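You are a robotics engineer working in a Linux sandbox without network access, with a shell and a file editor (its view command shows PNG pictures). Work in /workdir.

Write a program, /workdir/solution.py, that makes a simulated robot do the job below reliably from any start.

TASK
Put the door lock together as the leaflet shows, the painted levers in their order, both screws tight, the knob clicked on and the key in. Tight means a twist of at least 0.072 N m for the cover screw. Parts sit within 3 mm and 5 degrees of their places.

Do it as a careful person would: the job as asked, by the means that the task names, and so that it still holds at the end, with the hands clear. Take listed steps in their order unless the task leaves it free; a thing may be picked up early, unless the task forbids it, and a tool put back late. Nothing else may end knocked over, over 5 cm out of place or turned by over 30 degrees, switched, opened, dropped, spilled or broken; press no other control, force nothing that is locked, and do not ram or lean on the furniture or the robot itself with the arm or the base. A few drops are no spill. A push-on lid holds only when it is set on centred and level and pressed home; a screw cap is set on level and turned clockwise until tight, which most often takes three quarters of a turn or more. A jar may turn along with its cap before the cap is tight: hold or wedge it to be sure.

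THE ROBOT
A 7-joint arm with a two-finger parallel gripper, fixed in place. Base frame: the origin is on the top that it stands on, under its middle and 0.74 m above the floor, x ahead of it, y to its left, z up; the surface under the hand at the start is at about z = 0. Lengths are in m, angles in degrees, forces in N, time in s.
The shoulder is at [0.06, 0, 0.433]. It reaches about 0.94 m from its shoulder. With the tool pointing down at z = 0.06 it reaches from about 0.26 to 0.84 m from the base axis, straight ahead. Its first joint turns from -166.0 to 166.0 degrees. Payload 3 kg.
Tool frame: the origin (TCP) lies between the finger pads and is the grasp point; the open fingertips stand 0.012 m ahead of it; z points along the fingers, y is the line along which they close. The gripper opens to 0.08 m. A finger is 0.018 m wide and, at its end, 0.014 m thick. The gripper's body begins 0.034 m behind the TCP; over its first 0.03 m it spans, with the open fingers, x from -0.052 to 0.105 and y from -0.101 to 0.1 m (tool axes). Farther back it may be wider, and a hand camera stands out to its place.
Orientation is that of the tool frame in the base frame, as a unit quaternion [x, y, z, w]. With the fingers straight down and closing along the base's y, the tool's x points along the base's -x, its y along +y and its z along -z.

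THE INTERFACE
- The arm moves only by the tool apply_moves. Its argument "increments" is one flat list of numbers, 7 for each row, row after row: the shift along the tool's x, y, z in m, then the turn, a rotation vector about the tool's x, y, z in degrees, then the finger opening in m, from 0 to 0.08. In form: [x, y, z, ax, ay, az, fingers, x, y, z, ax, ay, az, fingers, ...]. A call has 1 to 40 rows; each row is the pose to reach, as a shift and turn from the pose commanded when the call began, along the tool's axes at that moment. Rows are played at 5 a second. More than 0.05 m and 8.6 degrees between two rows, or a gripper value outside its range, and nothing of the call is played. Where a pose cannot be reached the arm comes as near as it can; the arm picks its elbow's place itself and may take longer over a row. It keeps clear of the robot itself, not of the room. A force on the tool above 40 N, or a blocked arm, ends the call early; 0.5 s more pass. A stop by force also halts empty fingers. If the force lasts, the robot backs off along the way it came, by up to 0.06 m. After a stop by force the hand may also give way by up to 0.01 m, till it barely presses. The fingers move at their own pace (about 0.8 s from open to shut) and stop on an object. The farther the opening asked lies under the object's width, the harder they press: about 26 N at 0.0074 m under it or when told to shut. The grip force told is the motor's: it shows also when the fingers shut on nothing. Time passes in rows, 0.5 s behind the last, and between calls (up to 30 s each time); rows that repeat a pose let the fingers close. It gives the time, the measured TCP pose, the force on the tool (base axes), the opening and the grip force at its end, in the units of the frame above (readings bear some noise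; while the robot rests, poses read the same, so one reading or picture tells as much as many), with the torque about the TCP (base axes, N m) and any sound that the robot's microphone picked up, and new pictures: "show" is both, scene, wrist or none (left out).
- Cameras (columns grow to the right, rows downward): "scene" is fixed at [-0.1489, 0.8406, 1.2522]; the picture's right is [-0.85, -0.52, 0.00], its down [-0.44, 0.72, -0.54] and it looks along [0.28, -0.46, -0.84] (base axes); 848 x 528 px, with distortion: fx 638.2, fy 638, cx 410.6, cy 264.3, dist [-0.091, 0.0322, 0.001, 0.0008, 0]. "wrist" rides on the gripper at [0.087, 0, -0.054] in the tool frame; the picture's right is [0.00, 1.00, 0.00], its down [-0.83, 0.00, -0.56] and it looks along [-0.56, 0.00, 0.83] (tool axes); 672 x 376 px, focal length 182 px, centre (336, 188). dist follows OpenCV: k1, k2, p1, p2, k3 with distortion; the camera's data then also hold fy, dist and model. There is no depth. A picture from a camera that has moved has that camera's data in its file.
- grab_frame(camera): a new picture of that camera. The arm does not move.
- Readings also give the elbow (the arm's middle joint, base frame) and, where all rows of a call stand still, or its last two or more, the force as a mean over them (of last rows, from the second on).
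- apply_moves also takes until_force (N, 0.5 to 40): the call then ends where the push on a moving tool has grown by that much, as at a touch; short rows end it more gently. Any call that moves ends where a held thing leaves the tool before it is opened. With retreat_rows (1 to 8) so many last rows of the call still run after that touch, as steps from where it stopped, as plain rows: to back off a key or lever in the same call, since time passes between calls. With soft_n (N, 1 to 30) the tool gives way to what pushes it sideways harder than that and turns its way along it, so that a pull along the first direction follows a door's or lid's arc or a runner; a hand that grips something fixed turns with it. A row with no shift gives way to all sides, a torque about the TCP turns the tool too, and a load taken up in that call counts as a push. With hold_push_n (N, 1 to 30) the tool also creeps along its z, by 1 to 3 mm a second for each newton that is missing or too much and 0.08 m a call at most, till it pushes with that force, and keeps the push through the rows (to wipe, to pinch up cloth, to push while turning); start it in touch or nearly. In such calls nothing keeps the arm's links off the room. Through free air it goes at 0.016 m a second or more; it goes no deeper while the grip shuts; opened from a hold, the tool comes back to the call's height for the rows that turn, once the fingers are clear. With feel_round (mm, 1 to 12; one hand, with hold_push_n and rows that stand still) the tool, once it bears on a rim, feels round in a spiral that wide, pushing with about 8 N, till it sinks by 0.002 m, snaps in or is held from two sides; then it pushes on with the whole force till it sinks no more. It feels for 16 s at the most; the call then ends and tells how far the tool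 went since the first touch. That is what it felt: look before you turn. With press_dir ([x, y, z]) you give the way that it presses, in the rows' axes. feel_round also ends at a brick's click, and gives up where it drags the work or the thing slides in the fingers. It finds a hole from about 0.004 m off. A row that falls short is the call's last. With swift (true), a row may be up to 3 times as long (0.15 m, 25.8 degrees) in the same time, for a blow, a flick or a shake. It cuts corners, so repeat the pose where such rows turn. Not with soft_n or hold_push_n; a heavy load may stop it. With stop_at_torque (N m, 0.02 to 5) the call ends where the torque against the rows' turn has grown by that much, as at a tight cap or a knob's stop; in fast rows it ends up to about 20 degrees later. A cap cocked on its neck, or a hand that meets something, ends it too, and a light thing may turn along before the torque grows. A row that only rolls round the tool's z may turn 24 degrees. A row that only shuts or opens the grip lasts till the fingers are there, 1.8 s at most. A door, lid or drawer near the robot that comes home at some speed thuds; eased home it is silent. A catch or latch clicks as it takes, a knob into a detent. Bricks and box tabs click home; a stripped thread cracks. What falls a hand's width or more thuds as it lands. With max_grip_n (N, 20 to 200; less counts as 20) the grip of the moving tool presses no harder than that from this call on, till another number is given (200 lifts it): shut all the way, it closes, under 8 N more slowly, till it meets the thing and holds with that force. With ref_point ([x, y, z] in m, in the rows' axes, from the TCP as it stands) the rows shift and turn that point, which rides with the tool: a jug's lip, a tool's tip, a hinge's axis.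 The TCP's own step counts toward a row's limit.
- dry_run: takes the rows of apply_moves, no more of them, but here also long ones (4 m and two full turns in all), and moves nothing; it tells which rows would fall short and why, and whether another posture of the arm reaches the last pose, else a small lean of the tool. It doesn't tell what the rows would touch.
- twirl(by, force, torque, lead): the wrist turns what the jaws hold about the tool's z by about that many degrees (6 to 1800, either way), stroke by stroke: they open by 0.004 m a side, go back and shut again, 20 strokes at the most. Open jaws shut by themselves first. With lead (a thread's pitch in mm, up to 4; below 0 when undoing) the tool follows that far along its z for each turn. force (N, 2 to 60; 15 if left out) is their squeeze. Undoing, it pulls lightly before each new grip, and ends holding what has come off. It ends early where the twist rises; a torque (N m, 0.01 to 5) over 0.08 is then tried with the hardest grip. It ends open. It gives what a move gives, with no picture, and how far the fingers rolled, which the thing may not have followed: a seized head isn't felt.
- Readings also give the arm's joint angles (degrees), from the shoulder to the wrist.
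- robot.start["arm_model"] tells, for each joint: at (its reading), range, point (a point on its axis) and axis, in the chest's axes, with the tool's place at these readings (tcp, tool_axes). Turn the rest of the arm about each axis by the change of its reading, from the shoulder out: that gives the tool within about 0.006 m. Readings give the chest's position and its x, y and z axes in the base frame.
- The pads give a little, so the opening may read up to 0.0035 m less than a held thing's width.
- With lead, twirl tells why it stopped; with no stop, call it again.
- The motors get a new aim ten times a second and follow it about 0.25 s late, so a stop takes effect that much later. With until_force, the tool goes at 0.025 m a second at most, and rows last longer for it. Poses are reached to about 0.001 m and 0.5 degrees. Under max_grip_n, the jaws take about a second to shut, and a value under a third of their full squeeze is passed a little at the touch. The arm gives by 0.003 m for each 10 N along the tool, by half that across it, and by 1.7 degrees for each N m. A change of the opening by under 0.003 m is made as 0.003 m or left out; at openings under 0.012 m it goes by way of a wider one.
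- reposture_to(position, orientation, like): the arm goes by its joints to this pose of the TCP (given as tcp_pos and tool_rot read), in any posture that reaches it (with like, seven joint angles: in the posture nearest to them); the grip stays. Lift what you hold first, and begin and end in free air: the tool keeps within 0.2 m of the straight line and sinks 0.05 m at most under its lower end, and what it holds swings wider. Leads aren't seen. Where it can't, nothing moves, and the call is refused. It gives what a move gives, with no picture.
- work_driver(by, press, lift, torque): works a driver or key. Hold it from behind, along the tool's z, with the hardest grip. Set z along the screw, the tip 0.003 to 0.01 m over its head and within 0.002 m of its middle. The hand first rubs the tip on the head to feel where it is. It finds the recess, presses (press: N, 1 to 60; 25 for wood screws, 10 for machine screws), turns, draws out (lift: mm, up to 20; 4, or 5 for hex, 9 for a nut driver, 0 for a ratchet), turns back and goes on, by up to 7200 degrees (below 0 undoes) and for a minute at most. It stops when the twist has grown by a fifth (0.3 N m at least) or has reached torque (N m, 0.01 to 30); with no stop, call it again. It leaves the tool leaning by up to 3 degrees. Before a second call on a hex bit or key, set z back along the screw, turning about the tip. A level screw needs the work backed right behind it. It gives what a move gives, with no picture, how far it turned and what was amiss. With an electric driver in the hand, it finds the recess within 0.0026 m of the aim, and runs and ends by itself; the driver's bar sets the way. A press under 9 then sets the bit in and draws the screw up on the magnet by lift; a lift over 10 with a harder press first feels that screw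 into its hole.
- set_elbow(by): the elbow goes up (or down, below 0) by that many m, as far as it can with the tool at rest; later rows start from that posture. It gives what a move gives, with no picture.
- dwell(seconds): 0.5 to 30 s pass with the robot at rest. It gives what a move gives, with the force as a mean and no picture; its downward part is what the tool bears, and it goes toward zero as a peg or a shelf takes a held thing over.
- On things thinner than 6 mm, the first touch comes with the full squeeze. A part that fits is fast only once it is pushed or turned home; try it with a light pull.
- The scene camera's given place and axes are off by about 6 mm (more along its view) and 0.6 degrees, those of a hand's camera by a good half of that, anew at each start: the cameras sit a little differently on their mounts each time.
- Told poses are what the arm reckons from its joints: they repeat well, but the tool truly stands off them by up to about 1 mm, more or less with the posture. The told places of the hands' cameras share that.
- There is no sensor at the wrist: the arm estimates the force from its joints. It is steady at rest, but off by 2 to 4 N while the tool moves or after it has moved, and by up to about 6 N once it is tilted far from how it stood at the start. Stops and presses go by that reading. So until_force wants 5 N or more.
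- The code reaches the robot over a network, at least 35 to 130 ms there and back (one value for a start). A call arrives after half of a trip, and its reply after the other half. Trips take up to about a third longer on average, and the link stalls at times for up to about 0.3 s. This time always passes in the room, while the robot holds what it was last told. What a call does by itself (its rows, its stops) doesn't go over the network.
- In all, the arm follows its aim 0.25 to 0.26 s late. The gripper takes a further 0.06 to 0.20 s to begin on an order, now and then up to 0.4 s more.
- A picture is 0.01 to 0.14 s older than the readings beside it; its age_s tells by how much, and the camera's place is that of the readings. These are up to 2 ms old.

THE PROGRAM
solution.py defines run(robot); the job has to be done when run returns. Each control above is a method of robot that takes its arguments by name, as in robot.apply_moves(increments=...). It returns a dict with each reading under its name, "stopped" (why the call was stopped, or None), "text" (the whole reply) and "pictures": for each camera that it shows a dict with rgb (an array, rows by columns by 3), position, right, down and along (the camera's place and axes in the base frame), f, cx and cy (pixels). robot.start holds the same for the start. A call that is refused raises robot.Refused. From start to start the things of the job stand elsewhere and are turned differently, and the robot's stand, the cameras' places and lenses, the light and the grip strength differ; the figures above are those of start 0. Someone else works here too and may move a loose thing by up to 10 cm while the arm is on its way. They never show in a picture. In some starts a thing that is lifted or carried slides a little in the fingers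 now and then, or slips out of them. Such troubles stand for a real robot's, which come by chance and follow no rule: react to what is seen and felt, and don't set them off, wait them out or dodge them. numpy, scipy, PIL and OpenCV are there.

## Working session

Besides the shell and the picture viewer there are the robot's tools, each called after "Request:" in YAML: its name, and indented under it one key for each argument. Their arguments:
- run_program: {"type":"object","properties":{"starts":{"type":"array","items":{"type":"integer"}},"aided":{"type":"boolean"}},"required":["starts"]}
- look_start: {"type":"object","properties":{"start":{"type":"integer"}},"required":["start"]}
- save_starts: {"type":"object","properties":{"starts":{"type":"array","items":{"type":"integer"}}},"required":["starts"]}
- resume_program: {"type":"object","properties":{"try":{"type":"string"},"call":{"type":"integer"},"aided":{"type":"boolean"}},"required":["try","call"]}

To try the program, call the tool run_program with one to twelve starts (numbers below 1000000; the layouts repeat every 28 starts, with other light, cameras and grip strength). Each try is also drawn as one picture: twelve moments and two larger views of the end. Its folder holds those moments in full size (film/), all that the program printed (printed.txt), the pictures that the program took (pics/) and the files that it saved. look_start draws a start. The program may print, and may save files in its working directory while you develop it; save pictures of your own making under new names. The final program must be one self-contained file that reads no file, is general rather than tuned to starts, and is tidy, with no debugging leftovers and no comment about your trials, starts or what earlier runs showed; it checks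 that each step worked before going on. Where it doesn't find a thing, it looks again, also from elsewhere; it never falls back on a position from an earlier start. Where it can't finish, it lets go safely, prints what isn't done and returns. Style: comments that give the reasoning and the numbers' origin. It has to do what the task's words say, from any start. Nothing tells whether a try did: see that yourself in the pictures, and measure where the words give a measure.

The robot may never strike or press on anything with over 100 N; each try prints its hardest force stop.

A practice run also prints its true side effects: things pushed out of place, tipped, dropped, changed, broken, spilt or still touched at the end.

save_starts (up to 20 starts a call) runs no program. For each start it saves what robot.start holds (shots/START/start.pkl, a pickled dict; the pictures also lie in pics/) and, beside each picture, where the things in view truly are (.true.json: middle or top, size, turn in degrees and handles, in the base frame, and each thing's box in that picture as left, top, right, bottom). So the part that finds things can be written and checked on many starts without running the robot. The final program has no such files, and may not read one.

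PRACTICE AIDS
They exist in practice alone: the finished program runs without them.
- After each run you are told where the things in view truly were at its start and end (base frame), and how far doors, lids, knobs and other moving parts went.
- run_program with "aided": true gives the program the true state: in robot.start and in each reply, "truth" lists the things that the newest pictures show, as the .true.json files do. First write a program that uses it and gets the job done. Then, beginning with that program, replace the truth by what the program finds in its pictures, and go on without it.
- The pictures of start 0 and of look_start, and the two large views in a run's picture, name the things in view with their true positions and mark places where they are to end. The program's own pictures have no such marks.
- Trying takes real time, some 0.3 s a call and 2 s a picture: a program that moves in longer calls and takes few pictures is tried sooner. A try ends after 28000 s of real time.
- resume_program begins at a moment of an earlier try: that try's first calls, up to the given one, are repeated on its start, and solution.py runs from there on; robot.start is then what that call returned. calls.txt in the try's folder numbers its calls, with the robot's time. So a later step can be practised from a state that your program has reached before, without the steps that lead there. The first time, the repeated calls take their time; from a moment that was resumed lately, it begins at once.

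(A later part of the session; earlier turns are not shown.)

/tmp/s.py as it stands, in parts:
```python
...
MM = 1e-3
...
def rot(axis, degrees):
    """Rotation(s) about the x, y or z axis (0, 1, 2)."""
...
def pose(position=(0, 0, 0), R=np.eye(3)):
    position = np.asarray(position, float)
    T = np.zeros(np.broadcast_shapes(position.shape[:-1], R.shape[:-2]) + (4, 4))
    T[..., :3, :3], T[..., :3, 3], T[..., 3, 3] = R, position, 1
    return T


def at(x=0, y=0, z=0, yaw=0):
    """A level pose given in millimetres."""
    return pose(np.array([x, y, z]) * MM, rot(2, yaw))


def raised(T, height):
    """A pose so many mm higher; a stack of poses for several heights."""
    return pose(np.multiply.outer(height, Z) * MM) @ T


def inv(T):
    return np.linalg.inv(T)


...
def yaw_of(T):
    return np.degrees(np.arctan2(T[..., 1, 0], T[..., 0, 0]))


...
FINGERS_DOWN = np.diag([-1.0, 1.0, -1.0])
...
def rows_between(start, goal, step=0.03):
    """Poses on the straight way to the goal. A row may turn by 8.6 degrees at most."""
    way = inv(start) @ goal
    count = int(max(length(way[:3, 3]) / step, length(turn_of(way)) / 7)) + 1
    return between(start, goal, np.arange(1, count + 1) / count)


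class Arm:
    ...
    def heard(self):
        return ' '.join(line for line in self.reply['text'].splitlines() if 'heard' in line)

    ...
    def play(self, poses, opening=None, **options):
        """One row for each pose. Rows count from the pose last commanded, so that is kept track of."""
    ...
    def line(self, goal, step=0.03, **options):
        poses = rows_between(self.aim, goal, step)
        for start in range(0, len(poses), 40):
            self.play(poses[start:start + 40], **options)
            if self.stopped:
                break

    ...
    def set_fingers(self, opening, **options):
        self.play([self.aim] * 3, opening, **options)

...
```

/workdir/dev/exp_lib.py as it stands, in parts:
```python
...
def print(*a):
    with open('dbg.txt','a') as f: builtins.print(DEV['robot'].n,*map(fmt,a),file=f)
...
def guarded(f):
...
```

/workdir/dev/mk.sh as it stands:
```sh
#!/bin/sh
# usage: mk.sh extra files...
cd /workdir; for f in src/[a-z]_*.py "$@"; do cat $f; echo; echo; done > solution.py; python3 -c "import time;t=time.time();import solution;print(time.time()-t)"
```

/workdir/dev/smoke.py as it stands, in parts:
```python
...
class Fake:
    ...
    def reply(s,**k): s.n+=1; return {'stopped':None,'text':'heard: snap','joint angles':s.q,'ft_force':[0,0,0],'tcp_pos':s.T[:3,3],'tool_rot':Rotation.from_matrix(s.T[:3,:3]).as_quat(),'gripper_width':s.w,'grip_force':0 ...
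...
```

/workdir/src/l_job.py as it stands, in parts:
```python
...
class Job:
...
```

```bash
cd /workdir; for s in 113 120 122 127 128 136 145; do echo == $s; python3 - $s <<'E'
import re,sys
last=None;o=[]
for l in open(f'/workdir/runs/027_start{sys.argv[1]}/dbg.txt'):
    m=re.search(r' X (\d) (.*?) t=(\d+) h=(\S+) d= (\[.*?\]) tilt=(\S+) q7=(\S+) w=(\S+) g= (\S+) F= (\[.*?\]) tz= (\S+) yaw= (\[.*?\]|None) (.*)',l)
    if not m: continue
    y=eval(m[12]); y='%g'%y[0][0] if y else '?'; tag=m[2]
    if tag.startswith('twirl'): print(tag,'t',m[3],'h',m[4],m[5],'tilt',m[6],'q7',m[7],'F',m[10],'yaw',y,m[13][:10])
    elif tag in('step','curve'): o.append((f'| {tag} h{m[4]} ' if tag!=last else '')+f'{float(m[7]):.0f}:{y}')
    elif tag.startswith(('limit','stroke')) : o.append(f'| {tag} h{m[4]} w{m[8]} {y}'+('*' if 'stopped' in m[13] else ''))
    elif tag=='undone': o.append('| undo '+y)
    last=tag
    if 'heard' in l: o.append(l[-40:])
print(' '.join(o))
E
done; grep -l -i crack runs/02*/trace.txt; grep -h -B1 -A3 'twirl' runs/01[0-2]*/solution.py | head -40; cat runs/012_start14/dbg.txt | tail -20 | cut -c1-250
```

```text
== 113
twirl 540 t 385 h 2.7 [-0.2 0.1] tilt 0.5 q7 6.1 F [-0.2 -1.2 1.3] yaw -148 None 
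twirl 540 t 416 h 2.3 [-0.7 -0.2] tilt 0.3 q7 103.1 F [-0.8 -0.7 1.2] yaw ? None 
twirl 540 t 454 h 1.9 [-0.5 0.2] tilt 0.2 q7 97.9 F [1 0.9 -0.8] yaw ? None 
twirl 428 t 512 h 0.0 [-0.4 0] tilt 0.5 q7 92.4 F [-0.1 0 2.5] yaw ? the twist 
| step h0.8 35:? 36:? 38:? 40:? 42:? 44:? | undo ? | curve h1.2 4:? 10:? 14:? 19:? 24:? 29:? 34:? 39:? 44:? 48:? | undo ? | stroke 0.6 0.1 h0.0 w7.8 ? | stroke 0.6 0.1 h0.1 w7.8 ?* | undo ? | stroke 1.1 0.1 h1.2 w7.3 ?* | undo ? | stroke 0.6 0.13 h-0.1 w7.8 ? | stroke 0.6 0.13 h0.2 w7.8 ?* | undo ?
== 120
twirl 540 t 359 h 2.6 [0.1 0.2] tilt 0.1 q7 61.5 F [0.8 0.2 -0.1] yaw -56 None 
twirl 540 t 398 h 3.1 [-0.1 0.2] tilt 0.5 q7 63.7 F [-0.9 0.2 1] yaw 129 None 
twirl 540 t 436 h 1.4 [-0.3 0.1] tilt 0.7 q7 65.0 F [-0.7 0.1 0] yaw -53 None 
twirl 540 t 475 h 0.9 [0 0.3] tilt 0.7 q7 65.9 F [-1.3 0.5 0.9] yaw 129 None 
twirl 180 t 494 h 0.9 [0.7 0.3] tilt 0.5 q7 65.8 F [-0.7 -0.8 1.6] yaw 113 None 
twirl 26 t 514 h 0.7 [1 0] tilt 0.3 q7 91.0 F [-0.2 -0.8 1.2] yaw 109 the twist 
| step h0.9 11:107 14:106 16:106 18:106 20:106 23:106 | undo 154 | curve h0.9 -21:146 -16:138 -11:130 -6:122 -1:117 5:112 11:108 17:107 23:106 30:107 | undo 180 | stroke 0.6 0.1 h0.9 w7.3 174* | undo -138 | stroke 1.1 0.1 h0.9 w7.1 -146* | undo -101 | stroke 0.6 0.13 h0.8 w7.3 -162 | stroke 0.6 0.13 h0.8 w7.3 137 | stroke 0.6 0.13 h0.8 w7.3 108*
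== 122
twirl 540 t 388 h 2.1 [0.1 0.9] tilt 0.1 q7 -17.7 F [0 0.8 0.4] yaw 144 None 
twirl 540 t 428 h 1.6 [-0.6 0.8] tilt 0.7 q7 -1.1 F [-0.3 -0.5 0.7] yaw -38 None 
twirl 540 t 475 h 0.5 [-0.4 0.7] tilt 1.5 q7 4.9 F [-0.3 -0.9 0.1] yaw 140 None 
twirl 540 t 527 h 1.1 [-0.5 0.7] tilt 1.8 q7 32.8 F [-0.7 0 0.4] yaw -63 None 
twirl 180 t 556 h 1.2 [-0.5 0.7] tilt 2.1 q7 35.4 F [0 0.2 0.1] yaw -64 None 
twirl 180 t 586 h 1.3 [-0.6 0.8] tilt 2.1 q7 45.5 F [0.4 -0.5 1] yaw -66 None 
twirl 180 t 606 h 1.3 [-0.4 0.8] tilt 2.0 q7 89.0 F [0.6 -0.2 1.1] yaw -66 None 
| step h1.1 31:-67 33:-68 34:-68 36:-68 38:-68 40:-68 | undo 5 | curve h1.0 1:-3 6:-10 11:-18 16:-26 21:-33 26:-40 31:-48 35:-55 40:-58 45:-64 | undo 7 | stroke 0.6 0.1 h1.0 w7.2 -27*
== 127
twirl 540 t 295 h 3.3 [0.4 -1.2] tilt 0.3 q7 82.2 F [-0.2 -1 1.5] yaw ? None 
twirl 540 t 333 h 1.9 [0.2 -1.2] tilt 0.9 q7 87.4 F [2.2 2.1 2.7] yaw ? None 
twirl 540 t 371 h 2.8 [0.8 -1.4] tilt 0.6 q7 85.8 F [0.2 0.3 3.3] yaw ? None 
twirl 540 t 408 h 1.1 [-0.1 -1.2] tilt 0.9 q7 92.4 F [0.1 0.4 2.4] yaw ? None 
twirl 180 t 437 h 1.7 [1.1 -1.5] tilt 1.2 q7 86.8 F [1.1 -0.1 3.2] yaw ? None 
twirl 180 t 466 h 1.2 [0.8 -0.9] tilt 1.3 q7 60.3 F [-0.6 0.9 2] yaw ? None 
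twirl 180 t 502 h 1.3 [1.4 0] tilt 1.6 q7 62.3 F [1.2 1.7 4.2] yaw ? None 
| step h0.9 14:70 17:? 19:? 22:? 24:? 26:? | undo ? | curve h1.0 -30:? -22:? -15:? -7:? -0:? 7:89 14:81 19:? 26:? 34:? | undo ? | stroke 0.6 0.1 h0.9 w7.5 ?* | undo ? | stroke 1.1 0.1 h0.9 w7.5 149* | undo ? | stroke 0.6 0.13 h1.1 w7.2 135 | stroke 0.6 0.13 h1.0 w7.2 ?* | undo 126 | stroke 0.2 0.1 h0.1 w7.8 119* | undo ? | limit 2 h2.5 w7.5 89 | limit 1.5 h1.8 w7.5 ?
== 128
twirl 540 t 421 h 3.4 [-0.1 -1] tilt 0.6 q7 74.6 F [1.2 -0.4 -0.6] yaw -167 None 
twirl 540 t 461 h 1.9 [-0.2 -0.5] tilt 0.7 q7 67.9 F [1 0.6 0.3] yaw 15 None 
twirl 540 t 499 h 1.3 [0 -0.9] tilt 1.0 q7 64.4 F [0.3 -0.2 -0.2] yaw -165 None 
twirl 540 t 538 h 0.1 [-1 -1.1] tilt 1.3 q7 63.5 F [1.1 -0.1 -1.4] yaw 14 None 
twirl 76 t 570 h 1.0 [-0.2 -0.5] tilt 1.4 q7 -0.6 F [1 -1.1 0.3] yaw ? the twist 
| step h0.9 2:? 4:? 6:? 8:? 9:? 11:? | undo 26 | curve h0.9 -28:19 -23:11 -18:3 -13:-5 -8:? -4:? 2:? 7:? 11:? 16:? | undo 50 | stroke 0.6 0.1 h0.8 w7.4 ?* | undo ?
== 136
twirl 540 t 500 h 3.0 [0.3 0.5] tilt 0.5 q7 49.2 F [0.6 -0.3 -0.9] yaw -14 None 
twirl 540 t 540 h 2.8 [0 0.5] tilt 0.5 q7 51.8 F [0.5 -0.1 -0.1] yaw 161 None 
twirl 540 t 579 h 1.9 [-0.1 0.5] tilt 0.7 q7 52.2 F [0.1 0.1 -0.7] yaw -28 None 
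twirl 540 t 618 h 1.0 [-0.3 0.7] tilt 1.3 q7 52.4 F [-0.5 -0.5 -0.4] yaw 165 None 
twirl 180 t 638 h 2.0 [0 0.5] tilt 1.7 q7 51.7 F [-0.2 0 -0.4] yaw 163 None 
twirl 180 t 659 h 1.8 [0.3 1.4] tilt 1.3 q7 52.1 F [-1.2 -0.2 -0.7] yaw 162 None 
twirl 180 t 679 h 1.8 [1 1.6] tilt 1.7 q7 51.4 F [0.9 -0.1 -2] yaw 162 None 
| step h0.9 12:162 15:162 17:161 20:160 23:160 26:160 | undo -148 | curve h1.0 -34:-155 -26:-163 -19:-171 -12:-179 -4:174
== 145
twirl 540 t 514 h 4.4 [-0.2 -1] tilt 0.2 q7 88.2 F [-0.2 0 -0.3] yaw -95 None 
twirl 540 t 553 h 3.6 [0 -0.6] tilt 0.6 q7 91.4 F [0.1 0.2 0.4] yaw 85 None 
twirl 540 t 592 h 2.7 [0 -0.3] tilt 1.1 q7 93.2 F [0.1 -0.4 0.9] yaw -96 None 
twirl 540 t 632 h 1.9 [0.4 -0.3] tilt 1.4 q7 96.3 F [-1.6 -1.2 -0.5] yaw 84 None 
twirl 180 t 651 h 2.6 [0.3 1.6] tilt 1.2 q7 119.8 F [-0.5 -0.2 -1.1] yaw 76 None 
twirl 180 t 677 h 2.0 [0.1 1.5] tilt 0.8 q7 115.9 F [-0.5 -1.4 -0.3] yaw 75 None 

            for k in range(3):
                r=robot.twirl(by=1080,force=25,torque=0.1,lead=0.8); a.note(r); a.aim=a.T; a.opening=a.width; extra(r); e.where(seat); e.look('screw tw%d'%k)
                print([(t['centre'],t['foot_top_z'],t.get('yaw'),t.get('tilt')) for t in a.reply['truth'] if t['name']=='cover screw'])
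                if r['stopped']: break
            a.line(up(a.aim,40))
    END truth [-0.43  0.19  0.79  0.    0.    4.14] [0.048, 0.058] 0
    side err [ 0.63  0.15  0.2  -0.02 -0.02  0.12] F [-0.6  1.8  0.8] w 79.9 0.1  
    set err [ 0.  0.  0.  0.  0. -0.] F [0.2 4.  1.7] w 31.9 39.8 stopped in row 6: the force on the tool chang 
knob grip yaw 180.0
    fit [ 0.94  0.41  0.08 -0.03  0.07 -0.43] 0.61
    down err [ 0.03 -0.14  0.22 -0.13 -0.28  0.25] F [-1.1  0.6  0.8] w 45.1 0.1  
    shut err [ 0.7   0.05  0.29 -0.36 -0.18 -0.2 ] F [-1.   0.8  1. ] w 31.9 40.2  
    held [-0.18 -0.45  0.28 -0.1   0.38  0.22] 0.48
    case [-0.49 -0.64 -0.34 -0.    0.01 -0.15] 0.68 held [-0.13 -0.55  0.17 -0.23  0.42  0.99] 0.55 off [ 0.53  0.8  26.97 -0.4  -0.01 -0.63]
    case [-0.36  0.17 -0.04  0.    0.    0.08] 0.78 held [-0.1  -0.6   0.14 -0.26  0.45  1.36] 0.56 off [ 0.17  0.   27.08  0.2   0.21 -0.21]
    in err [ 0.  0.  0. -0.  0. -0.] F [-0.1  0.7  0.9] w 31.9 40.2 stopped in row 19: the force on the tool chan 
    at [ 0.33  0.17  2.52  0.23 -0.06 -0.1 ]
     ['clock: 667.1', 'tcp_pos: [0.5378, -0.0689, 0.0975]', 'ft_force: [-0.1, 0.7, 0.9]', 'wrist_torque: [-0.11, -0.05, 0.07]', "stopped in row 19: the force on the tool changed by as much as was asked; the commanded pose now lies on the row's line, 
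     ['clock: 684.7', 'tcp_pos: [0.5376, -0.0695, 0.0948]', 'ft_force: [1.5, 3.8, -3.1]', 'wrist_torque: [-0.26, -0.03, 0.03]', 'the tool went since the first touch: [-0.0004, -0.0004, -0.0026]', 'heard: snap', 'stopped in row 5: it sank and bears ag
    at [ 0.52  0.39 -0.18  1.42  0.08 -0.2 ]
     ['clock: 685.5', 'tcp_pos: [0.5377, -0.0694, 0.0947]', 'ft_force: [1.3, 6.2, 0.9]', 'wrist_torque: [-0.24, 0.02, 0.05]']
    at [ 0.52  0.54 -0.28  1.42  0.08 -0.09]
    open err [-0.4  -1.1   0.72  0.15  0.06  0.11] F [ 0.4  1.4 -0.4] w 36.7 0.1  
    END fit [ 0.63  1.8   1.2   2.17 -0.03  1.9 ] 0.57
    END truth [-0.32 -0.02  1.16  0.    0.    2.21] [0.058, 0.106] 0
```

```bash
cd /workdir/dev; grep -n twirl ../runs/027_start125/calls.txt | head -7; grep -h pushed ../runs/025_start{129,128,133,132}/dbg.txt | cut -c1-90; cat > exp5.py <<'E'
LIMIT=400
def main(robot):
    j=Job(robot); arm=j.arm
    cover=arm.T[2,3]/MM-1.0; xy=arm.T[:2,3].copy()
    def level_at(h,turned=0): return pose([*xy,(cover+h)*MM],rot(2,yaw_of(arm.aim)+180-turned)@FINGERS_DOWN)
    def go(h,q7=0,dx=0):
        arm.set_fingers(14*MM); T=level_at(h,q7-arm.q[6])@at(dx); arm.play([*rows_between(arm.aim,T),T])
    def shut(): arm.play([arm.aim]*6,0)
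    def fx(): return float(arm.force@arm.T[:3,0])
    def roll(a,step,**k): arm.play([arm.aim@at(yaw=v) for v in np.linspace(0,a,int(abs(a)/step)+1)[1:]],**k)
    for h,s in ((1,1),(1,-1),(1.8,1),(.3,-1)):
        go(h,0,-3*s); shut(); T0=arm.T; o=['%.1f'%fx()]
        for k in range(5):
            arm.play([arm.aim@at(s*v) for v in (.7,1.3,2)]); o.append('%.1fmm:%.1fN'%((inv(T0)@arm.T)[0,3]/MM,fx()))
            if arm.stopped: o.append(arm.stopped[:60]); break
        print('slide h=%.1f'%(T0[2,3]/MM-cover),'to %.1f'%(arm.T[2,3]/MM-cover),'w',arm.width/MM,'g',arm.reply['grip_force'],*o)
    for tq in (.15,.2,.25,.3,.4):
        o=[]; go(1,-60); shut()
        for k in range(4):
            q=arm.q[6]; roll(36,6,stop_at_torque=tq); o.append('%.0f'%(arm.q[6]-q)+'*'*bool(arm.stopped))
        o.append('h=%.1f free:'%(arm.T[2,3]/MM-cover)); arm.set_fingers(14*MM)
        for k in range(4):
            q=arm.q[6]; roll(-36,6,stop_at_torque=tq); o.append('%.0f'%(arm.q[6]-q)+'*'*bool(arm.stopped))
        print('torque',tq,*o,arm.heard())
    arm.set_fingers(20*MM); arm.line(raised(arm.aim,40))
run=guarded(main)
E
./mk.sh dev/exp_lib.py dev/exp5.py
```

```text
159:159 248.4 s twirl
162:162 287.9 s twirl
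165:165 327.9 s twirl
168:168 367.4 s twirl
171:171 396.8 s twirl
174:174 409.3 s twirl
304:304 605.7 s twirl
1096 pushed stopped in row 10: the force on the tool changed by as much as was asked; the 
1521 pushed stopped in row 9: the force on the tool changed by as much as was asked; the c
1286 pushed stopped in row 9: the force on the tool changed by as much as was asked; the c
1.5877223014831543
```

```bash
cd /workdir; ls; ls dev; cmp solution.py solution_026.py; wc -l solution.py solution_026.py; cat dev/exp5.py; cat dev/exp_lib.py
```

```text
dev
pics
runs
shots
solution.py
solution_026.py
src
src_bak1
src_bak2
src_bak3
src_bak4
src_bak5
src_bak6
start0
v
__pycache__
base0.py
bb.py
bench.pkl
br.py
calib0.pkl
calib0.py
calib1.pkl
cam.py
collect_main.py
d.sh
e.py
e1.py
ed.py
exp1.py
exp2.py
exp3.py
exp4.py
exp5.py
exp_lib.py
fin.sh
fit1.py
fit2.py
fv.py
go_on.py
inside.py
k.py
kin.py
kp.py
ld.py
lg.py
lv.py
mc.py
mc0.txt
mc1.txt
meas.py
mf.py
mfx.py
mk.sh
mkb.py
mkposes.py
modelfit.py
mount14.pkl
nb.py
nc.py
pk.py
pl.py
poses
rf.py
sb.py
sheet.py
sm.py
smoke.py
st.py
sv.py
t.py
t18.py
t2.py
t3.py
tp.py
tr.py
view0.py
why.py
why2.py
wz.py
solution.py solution_026.py differ: byte 79873, line 1531
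  2737 solution.py
  2621 solution_026.py
  5358 total
LIMIT=400
def main(robot):
    j=Job(robot); arm=j.arm
    cover=arm.T[2,3]/MM-1.0; xy=arm.T[:2,3].copy()
    def level_at(h,turned=0): return pose([*xy,(cover+h)*MM],rot(2,yaw_of(arm.aim)+180-turned)@FINGERS_DOWN)
    def go(h,q7=0,dx=0):
        arm.set_fingers(14*MM); T=level_at(h,q7-arm.q[6])@at(dx); arm.play([*rows_between(arm.aim,T),T])
    def shut(): arm.play([arm.aim]*6,0)
    def fx(): return float(arm.force@arm.T[:3,0])
    def roll(a,step,**k): arm.play([arm.aim@at(yaw=v) for v in np.linspace(0,a,int(abs(a)/step)+1)[1:]],**k)
    for h,s in ((1,1),(1,-1),(1.8,1),(.3,-1)):
        go(h,0,-3*s); shut(); T0=arm.T; o=['%.1f'%fx()]
        for k in range(5):
            arm.play([arm.aim@at(s*v) for v in (.7,1.3,2)]); o.append('%.1fmm:%.1fN'%((inv(T0)@arm.T)[0,3]/MM,fx()))
            if arm.stopped: o.append(arm.stopped[:60]); break
        print('slide h=%.1f'%(T0[2,3]/MM-cover),'to %.1f'%(arm.T[2,3]/MM-cover),'w',arm.width/MM,'g',arm.reply['grip_force'],*o)
    for tq in (.15,.2,.25,.3,.4):
        o=[]; go(1,-60); shut()
        for k in range(4):
            q=arm.q[6]; roll(36,6,stop_at_torque=tq); o.append('%.0f'%(arm.q[6]-q)+'*'*bool(arm.stopped))
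        o.append('h=%.1f free:'%(arm.T[2,3]/MM-cover)); arm.set_fingers(14*MM)
        for k in range(4):
            q=arm.q[6]; roll(-36,6,stop_at_torque=tq); o.append('%.0f'%(arm.q[6]-q)+'*'*bool(arm.stopped))
        print('torque',tq,*o,arm.heard())
    arm.set_fingers(20*MM); arm.line(raised(arm.aim,40))
run=guarded(main)
import pickle, os, sys, builtins, time, traceback
np.set_printoptions(precision=1, suppress=True, linewidth=170)
def six(T): return np.r_[T[:3,3]*1000,turn_of(T)]
def fmt(x):
    if isinstance(x,(float,np.floating)): return round(float(x),2)
    if isinstance(x,np.ndarray): return '['+' '.join('%g'%(round(float(v),1)+0) for v in x.ravel())+']'
    return x
def print(*a):
    with open('dbg.txt','a') as f: builtins.print(DEV['robot'].n,*map(fmt,a),file=f)
LIMIT=600; DEV={}; T0=time.time()
def trace(*a):
    a=list(a)
    if getattr(a[-1],'shape',0)==(4,4):
        with open('log.pkl','ab') as f: pickle.dump(dict(tag=a[0],n=DEV['robot'].n,name=a[1],T=a[-1]),f)
        a[-1:]=['vs',versus(a[1],a[-1],DEV['robot'].truth)]
    if a[0] in('FITTED','survey'):
        import resource
        a+=['t=%d cpu=%d sim=%d mem=%d'%(time.time()-T0,time.process_time(),DEV['job'].arm.reply['clock'],resource.getrusage(0).ru_maxrss/1000)]; j=DEV['job']; b=j.bench
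        pickle.dump(dict(poses=b.poses,guesses=b.guesses,fitted=b.fitted,wood=b.wood,mount=j.arm.mount,tight=j.tight,opening=j.arm.opening),open('state%d.pkl'%DEV['robot'].n,'wb'))
    print(*a)
class Proxy:
    def __init__(s,r): s.r=r; s.start=r.start; s.Refused=r.Refused; s.n=0; s.truth={}; s.eat(r.start)
    def eat(s,r):
        k=0
        for t in r.get('truth',[]):
            if t['name'].endswith('screw'): k+=1; s.truth['screw%d'%k]=t
            s.truth[t['name']]=t
    def __getattr__(s,name):
        def f(**k):
            d={a:(np.round(b,3).tolist() if a in('position','press_dir') else np.round(b).astype(int).tolist() if a=='like' else (len(b)//7,np.round(np.array(b[-7:])*[1e3,1e3,1e3,1,1,1,1e3],1).tolist()) if a=='increments' else b) for a,b in k.items() if a!='orientation'}
            with open('trace.txt','a') as o:
                t=time.time()
                try: r=getattr(s.r,name)(**k)
                except s.Refused as e: o.write(f'REFUSED {name} {d} {e}\n'); raise
                s.n+=1; s.eat(r)
                o.write(f"{s.n} {time.time()-t:.1f}s {name} {d} -> "+(f"t={r['clock']} p={r['tcp_pos']} F={r['ft_force']} w={r['gripper_width']} q={np.round(r['joint angles']).astype(int).tolist()} {r['stopped'] or ''} {' '.join(l for l in r['text'].splitlines() if 'heard' in l or 'short' in l or 'went' in l)}" if 'tcp_pos' in r else r['text'][:300])+'\n')
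            return r
        return f
_look=Arm.look
def look(self):
    v=_look(self); j=DEV['job']
    with open('log.pkl','ab') as f: pickle.dump(dict(tag='look',n=DEV['robot'].n,tool=v.tool,opening=v.opening,mount=self.mount,f=v.f,c=v.centre+.5,poses=j.bench.poses,name=j.hand.name,hold=j.hand.hold,truth=DEV['robot'].truth,q=self.q,png=cv2.imencode('.png',v.rgb)[1]),f)
    return v
Arm.look=look
_init=Job.__init__
def init(self,robot): DEV['job']=self; _init(self,robot)
Job.__init__=init
def guarded(f):
    def run(robot):
        import signal,threading
        def late(*a): raise KeyboardInterrupt('watchdog')
        signal.signal(signal.SIGALRM,late); signal.alarm(LIMIT)
        t=threading.Timer(LIMIT+60,lambda:os._exit(1)); t.daemon=True; t.start()
        DEV['robot']=Proxy(robot); cv2.setNumThreads(1)
        try: f(DEV['robot'])
        except BaseException: print(traceback.format_exc())
        signal.alarm(0); t.cancel()
    return run
TN={'follower':'follower','deadbolt':'deadbolt','snib':'snib','spring':'latch spring','latch bolt':'latch bolt','cover':'lock cover','keep':'bolt keep','key':'door key','spindle':'square spindle','rose':'knob rose','knob':'oval door knob','first screw':'cover screw','second screw':'cover screw'}
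for c in ('red','blue','yellow','green','orange'): TN[c+' lever']=c+'-painted lock lever'
def versus(n,T,truth):
    t=truth.get(TN.get(n)); m=spot(T,THINGS[n].middle)
    if t is None: return np.zeros(0)
    if 'screw' in n: t=min((truth[k] for k in truth if k.startswith('screw') or k=='cover screw'),key=lambda t:length(m-t['centre']))
    per={'spindle':90,'knob':180,'spring':180,'rose':1e-3}.get(n,1e-3 if 'screw' in n else 360)
    return np.r_[(m-t['centre'])*1000,wrap(yaw_of(T)-t.get('yaw',0),per),0 if n=='spring' else tilt_of(T)-t.get('tilt',0)]
```

```bash
cd /workdir; grep -n "def " src/l_job.py; cat dev/inside.py
```

```text
13:    def __init__(self, robot):
19:    def report(self, text):
22:    def get_bearings(self):
54:    def misfit(self, name, case):
74:    def check_seat(self, name, case):
87:    def sits(self, name, case, views):
97:    def advance(self, name, waiting=(), reserved=()):
124:    def set_down(self, planner, places):
143:    def free_hand(self):
166:    def persist(self, action, name, tries):
184:    def straddle(self, name):
201:    def turn_in(self, name):
230:    def tighten(self, name):
243:    def fit_part(self, name):
250:    def look_again(self, names):
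267:    def assemble(self):
281:def run(robot):
import re,json,glob,sys,numpy as np,cv2
run=sys.argv[1]
C={135:(.315,-.215,-90),136:(.265,-.265,-90),137:(.315,.385,-90),138:(.315,.285,-90),139:(.315,.185,-90),140:(.315,.185,-90),141:(.315,.185,-90),142:(.315,.135,-90),143:(.315,-.015,-90),144:(.315,.285,-90),145:(.283,-.162,-135),146:(.315,.385,-90)}
if len(sys.argv)>2: C=eval(sys.argv[2])
out=[]
for s,(x,y,a) in C.items():
    d=f'/workdir/runs/{run}_start{s}/'; P=open(d+'printed.txt').read()
    t0=int(re.findall(r'(\d+) s: the latch bolt is in',P)[-1]); t1=int(re.search(r'(\d+) s: the cover is in',P)[1])-45
    T={int(l.split()[0]):float(l.split()[1]) for l in open(d+'calls.txt')}
    best=None; a=np.radians(a)
    u,v=np.meshgrid(np.linspace(-.09,.11,480),np.linspace(.085,-.075,384)); W=np.stack([x+u*np.cos(a)-v*np.sin(a),y+u*np.sin(a)+v*np.cos(a),u*0+.04],-1)
    for f in sorted(glob.glob(d+'pics/*wrist.json')):
        j=json.load(open(f)); R=np.array([j['right'],j['down'],j['along']]); L=(W[::48,::48]-j['position'])@R.T; p=L[...,:2]/L[...,2:]*j['f']+[336,188]
        if not((L[...,2]>0)&(p[...,0]>0)&(p[...,0]<672)&(p[...,1]>0)&(p[...,1]<250)).mean()>.9: continue
        L=(W-j['position'])@R.T; p=(L[...,:2]/L[...,2:]*j['f']+[335.5,187.5]).astype(np.float32)
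        im=cv2.remap(cv2.imread(f[:-4]+'png'),p,None,cv2.INTER_CUBIC); b,g,r=im[225:250,130:230].reshape(-1,3).mean(0)
        if r>1.6*b and L[...,2].mean()<.24: best=max(best or (0,),(int(f.split('/')[-1].split('_')[0]),im),key=lambda k:k[0])
    im=best[1]; cv2.putText(im,f'{s}:{best[0]}',(4,18),0,.6,(255,255,0),2); out.append(im)
out+=[out[0]*0]*(-len(out)%4)
cv2.imwrite('/workdir/v/a.png',np.vstack([np.hstack(out[i:i+4]) for i in range(0,len(out),4)]))
```

```bash
cd /workdir; sed -n 160,300p src/l_job.py
```

```text
        if hand.holding():
            hand.way_out = [self.arm.aim]
            self.arm.feel(raised(self.arm.aim, -self.arm.aim[2, 3] / MM), step=4 * MM)
            hand.let_go(self.arm.T @ hand.hold)
            hand.leave()

    def persist(self, action, name, tries):
        """Repeat an action until it reports success."""
        setbacks = 0
        for _ in range(3 * tries):
            if self.arm.reply['clock'] > PATIENCE:
                raise Setback('the job has taken too long')
            try:
                if action(name):
                    return
            except (Setback, ValueError) as setback:
                # A fit or a search that has too little to go on raises the latter; new pictures cure that too.
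                self.report(f'setback with the {name}: {setback}')
                self.free_hand()
                setbacks += 3 if isinstance(setback, NotFound) else 1
                if setbacks >= tries:
                    break
        raise Setback(f'no way on with the {name}')

    def straddle(self, name):
        """Set the open fingers down on the cover, to either side of a screw's head."""
        arm, bench, hand = self.arm, self.bench, self.hand
        grip, planner = at(z=10) @ pose(FINGERTIP * Z, FINGERS_DOWN), Planner(bench, name)
        setting = planner.setting(grip, 20 * MM, planner.seats())
        if setting is None:
            raise Setback(f'the hand cannot get at the {name}')
        tool = setting.place.T @ grip
        hand.enter(setting.posture, [tool, tool_pose(setting.posture)], 20 * MM)
        hand.way_out = [arm.aim]
        arm.move(raised(tool, 22))
        case, _ = fit(THINGS['case'], bench.poses['case'], [arm.look()], CASE_SPREAD, None, bench.others('case'), 3)
        tool = case @ inv(bench.poses['case']) @ tool
        arm.feel(raised(tool, -7))
        trace('straddle', name, (arm.T - tool)[:3, 3] / MM, arm.T[2, 3] / MM, bool(arm.stopped))
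        return arm.T[2, 3] < tool[2, 3]

    def turn_in(self, name):
        """Turn the straddled screw in by its head, to 0.1 N m (0.072 is asked). Tells whether it came tight."""
        arm, cover = self.arm, self.arm.T[2, 3] / MM
        lowest, clear = 1.1, 0.5
        for _ in range(14):
            # The head sinks by 4.5 mm in six turns, and then gives a hold only within about 1.5 mm of the cover.
            # The height is set anew for each call; the token lead only makes the call tell why it stopped.
            turned = self.turned[name]
            height = cover + max(4.3 - turned / 550, lowest)
            arm.play([raised(arm.aim, height - arm.T[2, 3] / MM)] * 2, max(arm.width, 15 * MM))
            self.turned[name] += arm.twirl(by=540 if turned < 2000 else 180, torque=0.1, lead=0.05)
            trace('twirl', name, self.turned[name], height - cover, arm.T[2, 3] / MM - cover, arm.width / MM, arm.reply['clock'], arm.stopped)
            height = arm.T[2, 3] / MM - cover
            if arm.width < 3 * MM:
                break
            if 'torque asked' not in str(arm.stopped):
                # Past six turns the fingers must be slipping on the head. Here they turn freely, so they can go lower.
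                if self.turned[name] > 2300:
                    lowest, clear = max(lowest - 0.3, -0.4), min(clear, height - 0.4)
            elif height < clear:
                # Fingertips that rub on the cover also raise the twist, so this stop does not count.
                lowest += 0.3
            elif self.turned[name] > 1400:
                return True
            else:
                # Stiff so early, the screw has not seated but jammed: it is undone for a new start.
                self.turned[name] -= abs(arm.twirl(by=-360, lead=-0.8))
        return False

    def tighten(self, name):
        """Tighten a screw that stands in its hole. If it will not come tight, see whether it is still there."""
        arm, hand = self.arm, self.hand
        tight = self.straddle(name) and self.turn_in(name)
        arm.set_fingers(20 * MM)
        hand.way_out = [raised(arm.T, 20), raised(arm.T, 60)]
        hand.leave()
        if not tight:
            self.look_again([name])
            raise Setback(f'the {name} did not come tight')
        self.bench.note(name, raised(self.bench.poses['case'] @ STEPS[name].seat, -4.5))
        return True

    def fit_part(self, name):
        self.hand.failures = []
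        self.persist(self.advance, name, 8)
        self.bench.fitted.append(name)
        self.report(f'the {name} is in place')
        trace('FITTED', name)

    def look_again(self, names):
        """See that later work has not knocked these parts out of their seats, and put back any that it has."""
        bench = self.bench
        points = np.array([bench.middle(name) * [1, 1, 0] + 50 * MM * Z for name in names])
        views = bench.look_over(points, 0.18, 3, PARTS + ['case'], 50)
        case, _ = fit(THINGS['case'], bench.poses['case'], views, CASE_SPREAD, None, bench.others('case'), 3)
        for name in names:
            seated = bench.poses.setdefault(name, bench.poses['case'] @ STEPS[name].seat)
            if not self.sits(name, case, views):
                bench.fitted.remove(name)
                try:
                    self.fit_part(name)
                except Setback:
                    self.report(f'the {name} was seen in its seat, but may have left it since')
                    bench.note(name, seated)
                    bench.fitted.append(name)

    def assemble(self):
        self.get_bearings()
        for name in STEPS:
            if name == 'cover':
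                self.look_again(['follower', LEVERS[-1], 'snib', 'spring', 'latch bolt'])
            self.fit_part(name)
            # The cover would turn along with a single screw, so both go in before either is tightened.
            for screw in SCREWS if name == SCREWS[-1] else ():
                self.persist(self.tighten, screw, 3)
                self.tight.append(screw)
                self.report(f'the {screw} came tight after {self.turned[screw] / 360:.1f} turns')
        self.look_again(['keep', 'key'])


def run(robot):
    job = Job(robot)
    try:
        job.assemble()
    except Exception as setback:  # Whatever has gone wrong, the hand must not be left holding a part.
        with suppress(Setback):
            job.free_hand()
        left = [f'fit the {name}' for name in STEPS if name not in job.bench.fitted]
        left += [f'tighten the {name}' for name in SCREWS if name not in job.tight]
        job.report(f'stopped, as {setback}. Not done: {", ".join(left) or "the last check"}')
    else:
        job.report('the lock is put together')
```

Request:
resume_program:
  try: "027_start125"
  call: 174
  aided: true

```text
start 125: the program ran to its end; ended at 591 s after 94 calls; force stops 0; side effects: none; picture: runs/028_start125/film.png
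truly, at the start (base frame, m): deadbolt middle [0.303, 0.247, 0.025], turned -149.0 degrees; red-painted lock lever middle [0.371, 0.342, 0.016], turned -90.0 degrees; blue-painted lock lever middle [0.214, 0.342, 0.016], turned -90.0 degrees; yellow-painted lock lever middle [0.419, 0.348, 0.016], turned -82.0 degrees; green-painted lock lever middle [0.319, 0.342, 0.016], turned -90.0 degrees; orange-painted lock lever middle [0.266, 0.342, 0.016], turned -90.0 degrees; latch bolt middle [0.415, 0.253, 0.024], turned -108.0 degrees; lock cover middle [0.178, -0.25, 0.007], turned -68.0 degrees; bolt keep middle [0.328, -0.511, 0.012], turned -114.0 degrees; follower middle [0.472, 0.079, 0.011], turned -159.0 degrees; latch spring middle [0.124, 0.358, 0.007], turned -81.0 degrees; snib middle [0.453, -0.095, 0.01], turned -62.0 degrees; square spindle middle [0.411, -0.275, 0.033], turned -68.0 degrees; door key middle [0.432, -0.316, 0.042], turned -68.0 degrees; knob rose middle [0.28, 0.196, 0.011], turned -96.0 degrees; cover screw middle [0.465, 0.01, 0.008], turned 102.0 degrees
truly, at the end (base frame, m): deadbolt middle [0.303, 0.247, 0.025], turned -149.0 degrees; red-painted lock lever middle [0.371, 0.342, 0.016], turned -90.0 degrees; blue-painted lock lever middle [0.214, 0.342, 0.016], turned -90.0 degrees; yellow-painted lock lever middle [0.419, 0.348, 0.016], turned -82.0 degrees; green-painted lock lever middle [0.319, 0.342, 0.016], turned -90.0 degrees; orange-painted lock lever middle [0.266, 0.342, 0.016], turned -90.0 degrees; latch bolt middle [0.415, 0.253, 0.024], turned -108.0 degrees; lock cover middle [0.314, -0.014, 0.052], turned -90.0 degrees; bolt keep middle [0.328, -0.511, 0.012], turned -114.0 degrees; follower middle [0.472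, 0.079, 0.011], turned -159.0 degrees; latch spring middle [0.124, 0.358, 0.007], turned -81.0 degrees; knob rose middle [0.28, 0.196, 0.011], turned -96.0 degrees; cover screw middle [0.331, -0.075, 0.048], turned 149.0 degrees; cover screw middle [0.333, 0.047, 0.044], turned 142.0 degrees; oval door knob middle [0.422, 0.143, 0.03], turned -12.0 degrees; ribbed board middle [0.32, 0.27, 0.008], turned -90.0 degrees
```

```bash
cd /workdir; cp solution_026.py solution.py; cat runs/028_start125/dbg.txt; tail -5 runs/028_start125/trace.txt
```

```text
8 slide h=0.8 to 1.2 w 7.5 g 34.5 -2.2 0.0mm:-8.8N 0.1mm:-14.7N 0.3mm:-18.3N 0.5mm:-24.0N 1.5mm:-24.8N
16 slide h=0.9 to 1.0 w 7.5 g 34.2 -2.8 -0.1mm:3.1N -0.1mm:7.6N -0.3mm:13.8N -0.4mm:17.1N -1.7mm:20.5N
24 slide h=1.9 to 2.2 w 7.5 g 33.3 -1.1 0.2mm:-7.1N 2.4mm:-4.9N 5.4mm:-3.9N 7.4mm:-3.6N 9.0mm:-4.1N
32 slide h=1.2 to 0.9 w 7.5 g 34.1 0.8 -0.1mm:4.3N -0.2mm:10.1N -0.3mm:16.2N -0.5mm:20.1N -2.0mm:24.2N
44 torque 0.15 32 33 33 33 h=1.1 free: -34 -20* -32 -31 
56 torque 0.2 31 34 33 33 h=1.0 free: -33 -5* -33 -31 
68 torque 0.25 31 33 32 33 h=1.1 free: -33 -33 -32 -31 
80 torque 0.3 32 32 33 33 h=1.2 free: -33 -32 -32 -32 
92 torque 0.4 32 32 32 34 h=0.9 free: -33 -33 -33 -31 
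90 1.7s apply_moves {'increments': (6, [0.0, 0.0, 0.0, 0.0, 0.0, -36.0, 14.0]), 'stop_at_torque': 0.4} -> t=584.8 p=[0.3335, 0.0465, 0.0604] F=[-0.2, 1.0, -0.3] w=0.0144 q=[-44, 38, 30, 154, -112, 19, 4]  
91 1.8s apply_moves {'increments': (6, [0.0, -0.0, 0.0, 0.0, 0.0, -36.0, 14.0]), 'stop_at_torque': 0.4} -> t=586.5 p=[0.3334, 0.0464, 0.0609] F=[-1.3, -1.4, -0.6] w=0.0144 q=[-37, 36, 25, 153, -113, 15, -28]  
92 1.8s apply_moves {'increments': (6, [0.0, 0.0, 0.0, 0.0, 0.0, -36.0, 14.0]), 'stop_at_torque': 0.4} -> t=588.3 p=[0.3341, 0.0468, 0.0603] F=[-1.5, 1.4, -0.1] w=0.0144 q=[-28, 34, 18, 152, -114, 11, -60]  
93 1.3s apply_moves {'increments': (3, [0.0, 0.0, 0.0, 0.0, 0.0, -0.0, 20.0])} -> t=589.6 p=[0.3334, 0.0465, 0.0605] F=[-0.8, 1.1, -0.9] w=0.0204 q=[-28, 34, 18, 152, -114, 11, -60]  
94 1.1s apply_moves {'increments': (2, [0.0, 0.0, -40.0, 0.0, 0.0, -0.0, 20.0])} -> t=590.6 p=[0.3336, 0.0469, 0.1009] F=[0.0, 0.7, 0.2] w=0.0204 q=[-24, 23, 14, 158, -100, 6, -73]  
```

```bash
cd /workdir; grep -n -A14 "def twirl" src/*.py; grep -n -i "screw" src/b_*.py src/c_*.py 2>/dev/null | head -20; for s in 136 144 145 143; do echo == $s; grep -n twirl runs/026_start$s/calls.txt | cut -c1-170 | head -70 | awk 'NR<=6||NR%4==0'; done; cat dev/exp4.py
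```

```text
src/f_arm.py:77:    def twirl(self, **options):
src/f_arm.py-78-        """Turn what is between the fingers; gives how far they rolled."""
src/f_arm.py-79-        self.note(self.robot.twirl(force=25, **options))
src/f_arm.py-80-        self.aim = self.T
src/f_arm.py-81-        return self.reply.get('fingers rolled', 0)
src/f_arm.py-82-
src/f_arm.py-83-    def can_follow(self, poses):
src/f_arm.py-84-        """Whether the controller, which keeps its own distance from the robot's body, would go that way."""
src/f_arm.py-85-        steps = inv(self.aim) @ np.array(poses)
src/f_arm.py-86-        rows = np.c_[steps[:, :3, 3], turn_of(steps), np.full(len(steps), self.opening)]
src/f_arm.py-87-        return 'row' not in str(self.robot.dry_run(increments=rows.ravel().tolist()).get('would fall short'))
src/f_arm.py-88-
src/f_arm.py-89-    def strain(self, q):
src/f_arm.py-90-        """What speaks against postures: a leaning elbow, a joint near its end, a folded arm, an earlier refusal."""
src/f_arm.py-91-        refused = sum(np.abs(q - other)[..., :6].max(-1) < 20 for other in self.refused)
== 136
902:902 1430.4 s twirl
904:904 1470.1 s twirl
906:906 1509.4 s twirl
908:908 1548.6 s twirl
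910:910 1567.3 s twirl
912:912 1585.5 s twirl
916:916 1644.8 s twirl
924:924 1744.7 s twirl
943:943 1896.2 s twirl
951:951 2016.1 s twirl
959:959 2134.9 s twirl
967:967 2244.8 s twirl
993:993 2364.6 s twirl
1001:1001 2475.5 s twirl
1009:1009 2592.6 s twirl
1038:1038 2710.3 s twirl
== 144
762:762 1223.3 s twirl
764:764 1262.4 s twirl
766:766 1301.4 s twirl
768:768 1340.2 s twirl
770:770 1357.7 s twirl
772:772 1383.6 s twirl
776:776 1441.6 s twirl
784:784 1562.8 s twirl
824:824 1720.8 s twirl
832:832 1826.8 s twirl
840:840 1952.2 s twirl
848:848 2089.8 s twirl
885:885 2261.5 s twirl
893:893 2377.4 s twirl
901:901 2468.7 s twirl
934:934 2623.4 s twirl
== 145
696:696 1123.6 s twirl
698:698 1161.8 s twirl
700:700 1200.8 s twirl
702:702 1239.6 s twirl
704:704 1257.3 s twirl
706:706 1286.5 s twirl
710:710 1355.2 s twirl
718:718 1482.8 s twirl
757:757 1637.7 s twirl
765:765 1785.0 s twirl
== 143
1267:1267 1979.8 s twirl
1269:1269 2019.7 s twirl
1271:1271 2060.2 s twirl
1273:1273 2098.0 s twirl
1286:1286 2152.6 s twirl
1288:1288 2192.2 s twirl
1292:1292 2273.8 s twirl
import glob,json
LIMIT=1230
def main(robot):
    j=Job(robot); b=j.bench; arm=j.arm; hand=j.hand
    ds=[d for d in glob.glob('/workdir/runs/02[45]_*') if os.path.exists(d+'/pics/000_wrist.json') and glob.glob(d+'/state*.pkl') and length(np.subtract(json.load(open(d+'/pics/000_wrist.json'))['position'],robot.start['pictures']['wrist']['position']))<2e-4 and abs(json.load(open(d+'/pics/000_wrist.json'))['f']-robot.start['pictures']['wrist']['f'])<.06]
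    if ds:
        st=pickle.load(open(min(glob.glob(ds[0]+'/state*.pkl'),key=lambda f:int(f.split('state')[-1][:-4])),'rb')); print('restored',ds[0])
        b.poses,b.guesses,b.wood,arm.mount=st['poses'],st['guesses'],st['wood'],st['mount']; b.unknown_height=60
        arm.line(at(z=max(0, 340 - arm.aim[2, 3] / MM)) @ arm.aim)
    else: j.get_bearings()
    for n in ['cover']+SCREWS: j.fit_part(n)
    for number,name in enumerate(SCREWS):
        if not j.straddle(name): print('no straddle'); return
        cover=arm.T[2,3]/MM; xy=arm.T[:2,3].copy()
        def show(tag,pic=True):
            st=arm.stopped; r=arm.reply; y=None
            if pic:
                g=robot.grab_frame(camera='wrist')
                y=[(t['yaw'],t['centre'][2]) for t in g.get('truth',[]) if t['name']=='cover screw' and length(np.array(t['centre'][:2])-xy)<.01]
            print('X',number,tag,'t=%.0f'%r['clock'],'h=%.1f'%(arm.T[2,3]/MM-cover),'d=',(arm.T[:2,3]-xy)/MM,'tilt=%.1f'%(180-tilt_of(arm.T)),'q7=%.1f'%arm.q[6],'w=%.1f'%(arm.width/MM),'g=',r['grip_force'],'F=',arm.force,'tz=',r['wrist_torque'][2],'yaw=',y,str(st)[:40],arm.heard())
        def level_at(h,turned=0): return pose([*xy,(cover+h)*MM],rot(2,yaw_of(arm.aim)+180-turned)@FINGERS_DOWN)
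        def go(h,q7=0,op=14*MM):
            arm.set_fingers(op); T=level_at(h,q7-arm.q[6])
            if abs(q7-arm.q[6])>150: arm.line(level_at(h+.5,(q7-arm.q[6])/2))
            arm.play([*rows_between(arm.aim,T),T,T])
        def shut(): arm.play([arm.aim]*6,0)
        def roll(a,step,**k): arm.play([arm.aim@at(yaw=v) for v in np.linspace(0,a,int(abs(a)/step)+1)[1:]],**k)
        def tw(h,by):
            arm.play([raised(arm.aim,cover+h-arm.T[2,3]/MM)]*2,max(arm.width,15*MM))
            r=arm.twirl(by=by,torque=.1,lead=.05); show('twirl %d'%r); return 'asked' in str(arm.stopped)
        def stroke(h,tq):
            go(h); shut(); show('shut',0); roll(60,4,stop_at_torque=tq); s=bool(arm.stopped); show('stroke %g %g'%(h,tq)); return s
        show('begin')
        for k in range(3): tw(4.3-k,540)
        if number==0:
            for k in range(4):
                if tw(1.1 if k else 1.35,180 if k else 540): break
            go(.5); show('open',0); shut(); show('shut')
            for k in range(6): roll(3,3); show('step')
            roll(-72,6); show('undone')
            for k in range(10): roll(8,4); show('curve')
            roll(-72,6); show('undone')
        else: tw(1.35,400)
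        for h,tq in ((.6,.1),(1.1,.1),(.6,.13),(.2,.1)):
            for k in range(5):
                if stroke(h,tq): break
            arm.set_fingers(14*MM); show('opened'); roll(-24,4,stop_at_torque=.05); show('free?',0)
            go(.5,40); shut(); roll(-48,6); show('undone')
        for h in (2,1.5,1,.5):
            go(h); shut(); show('shut',0); roll(60,4); show('limit %g'%h)
        arm.set_fingers(20*MM); hand.way_out=[raised(arm.T,20),raised(arm.T,60)]; hand.leave()
run=guarded(main)
```

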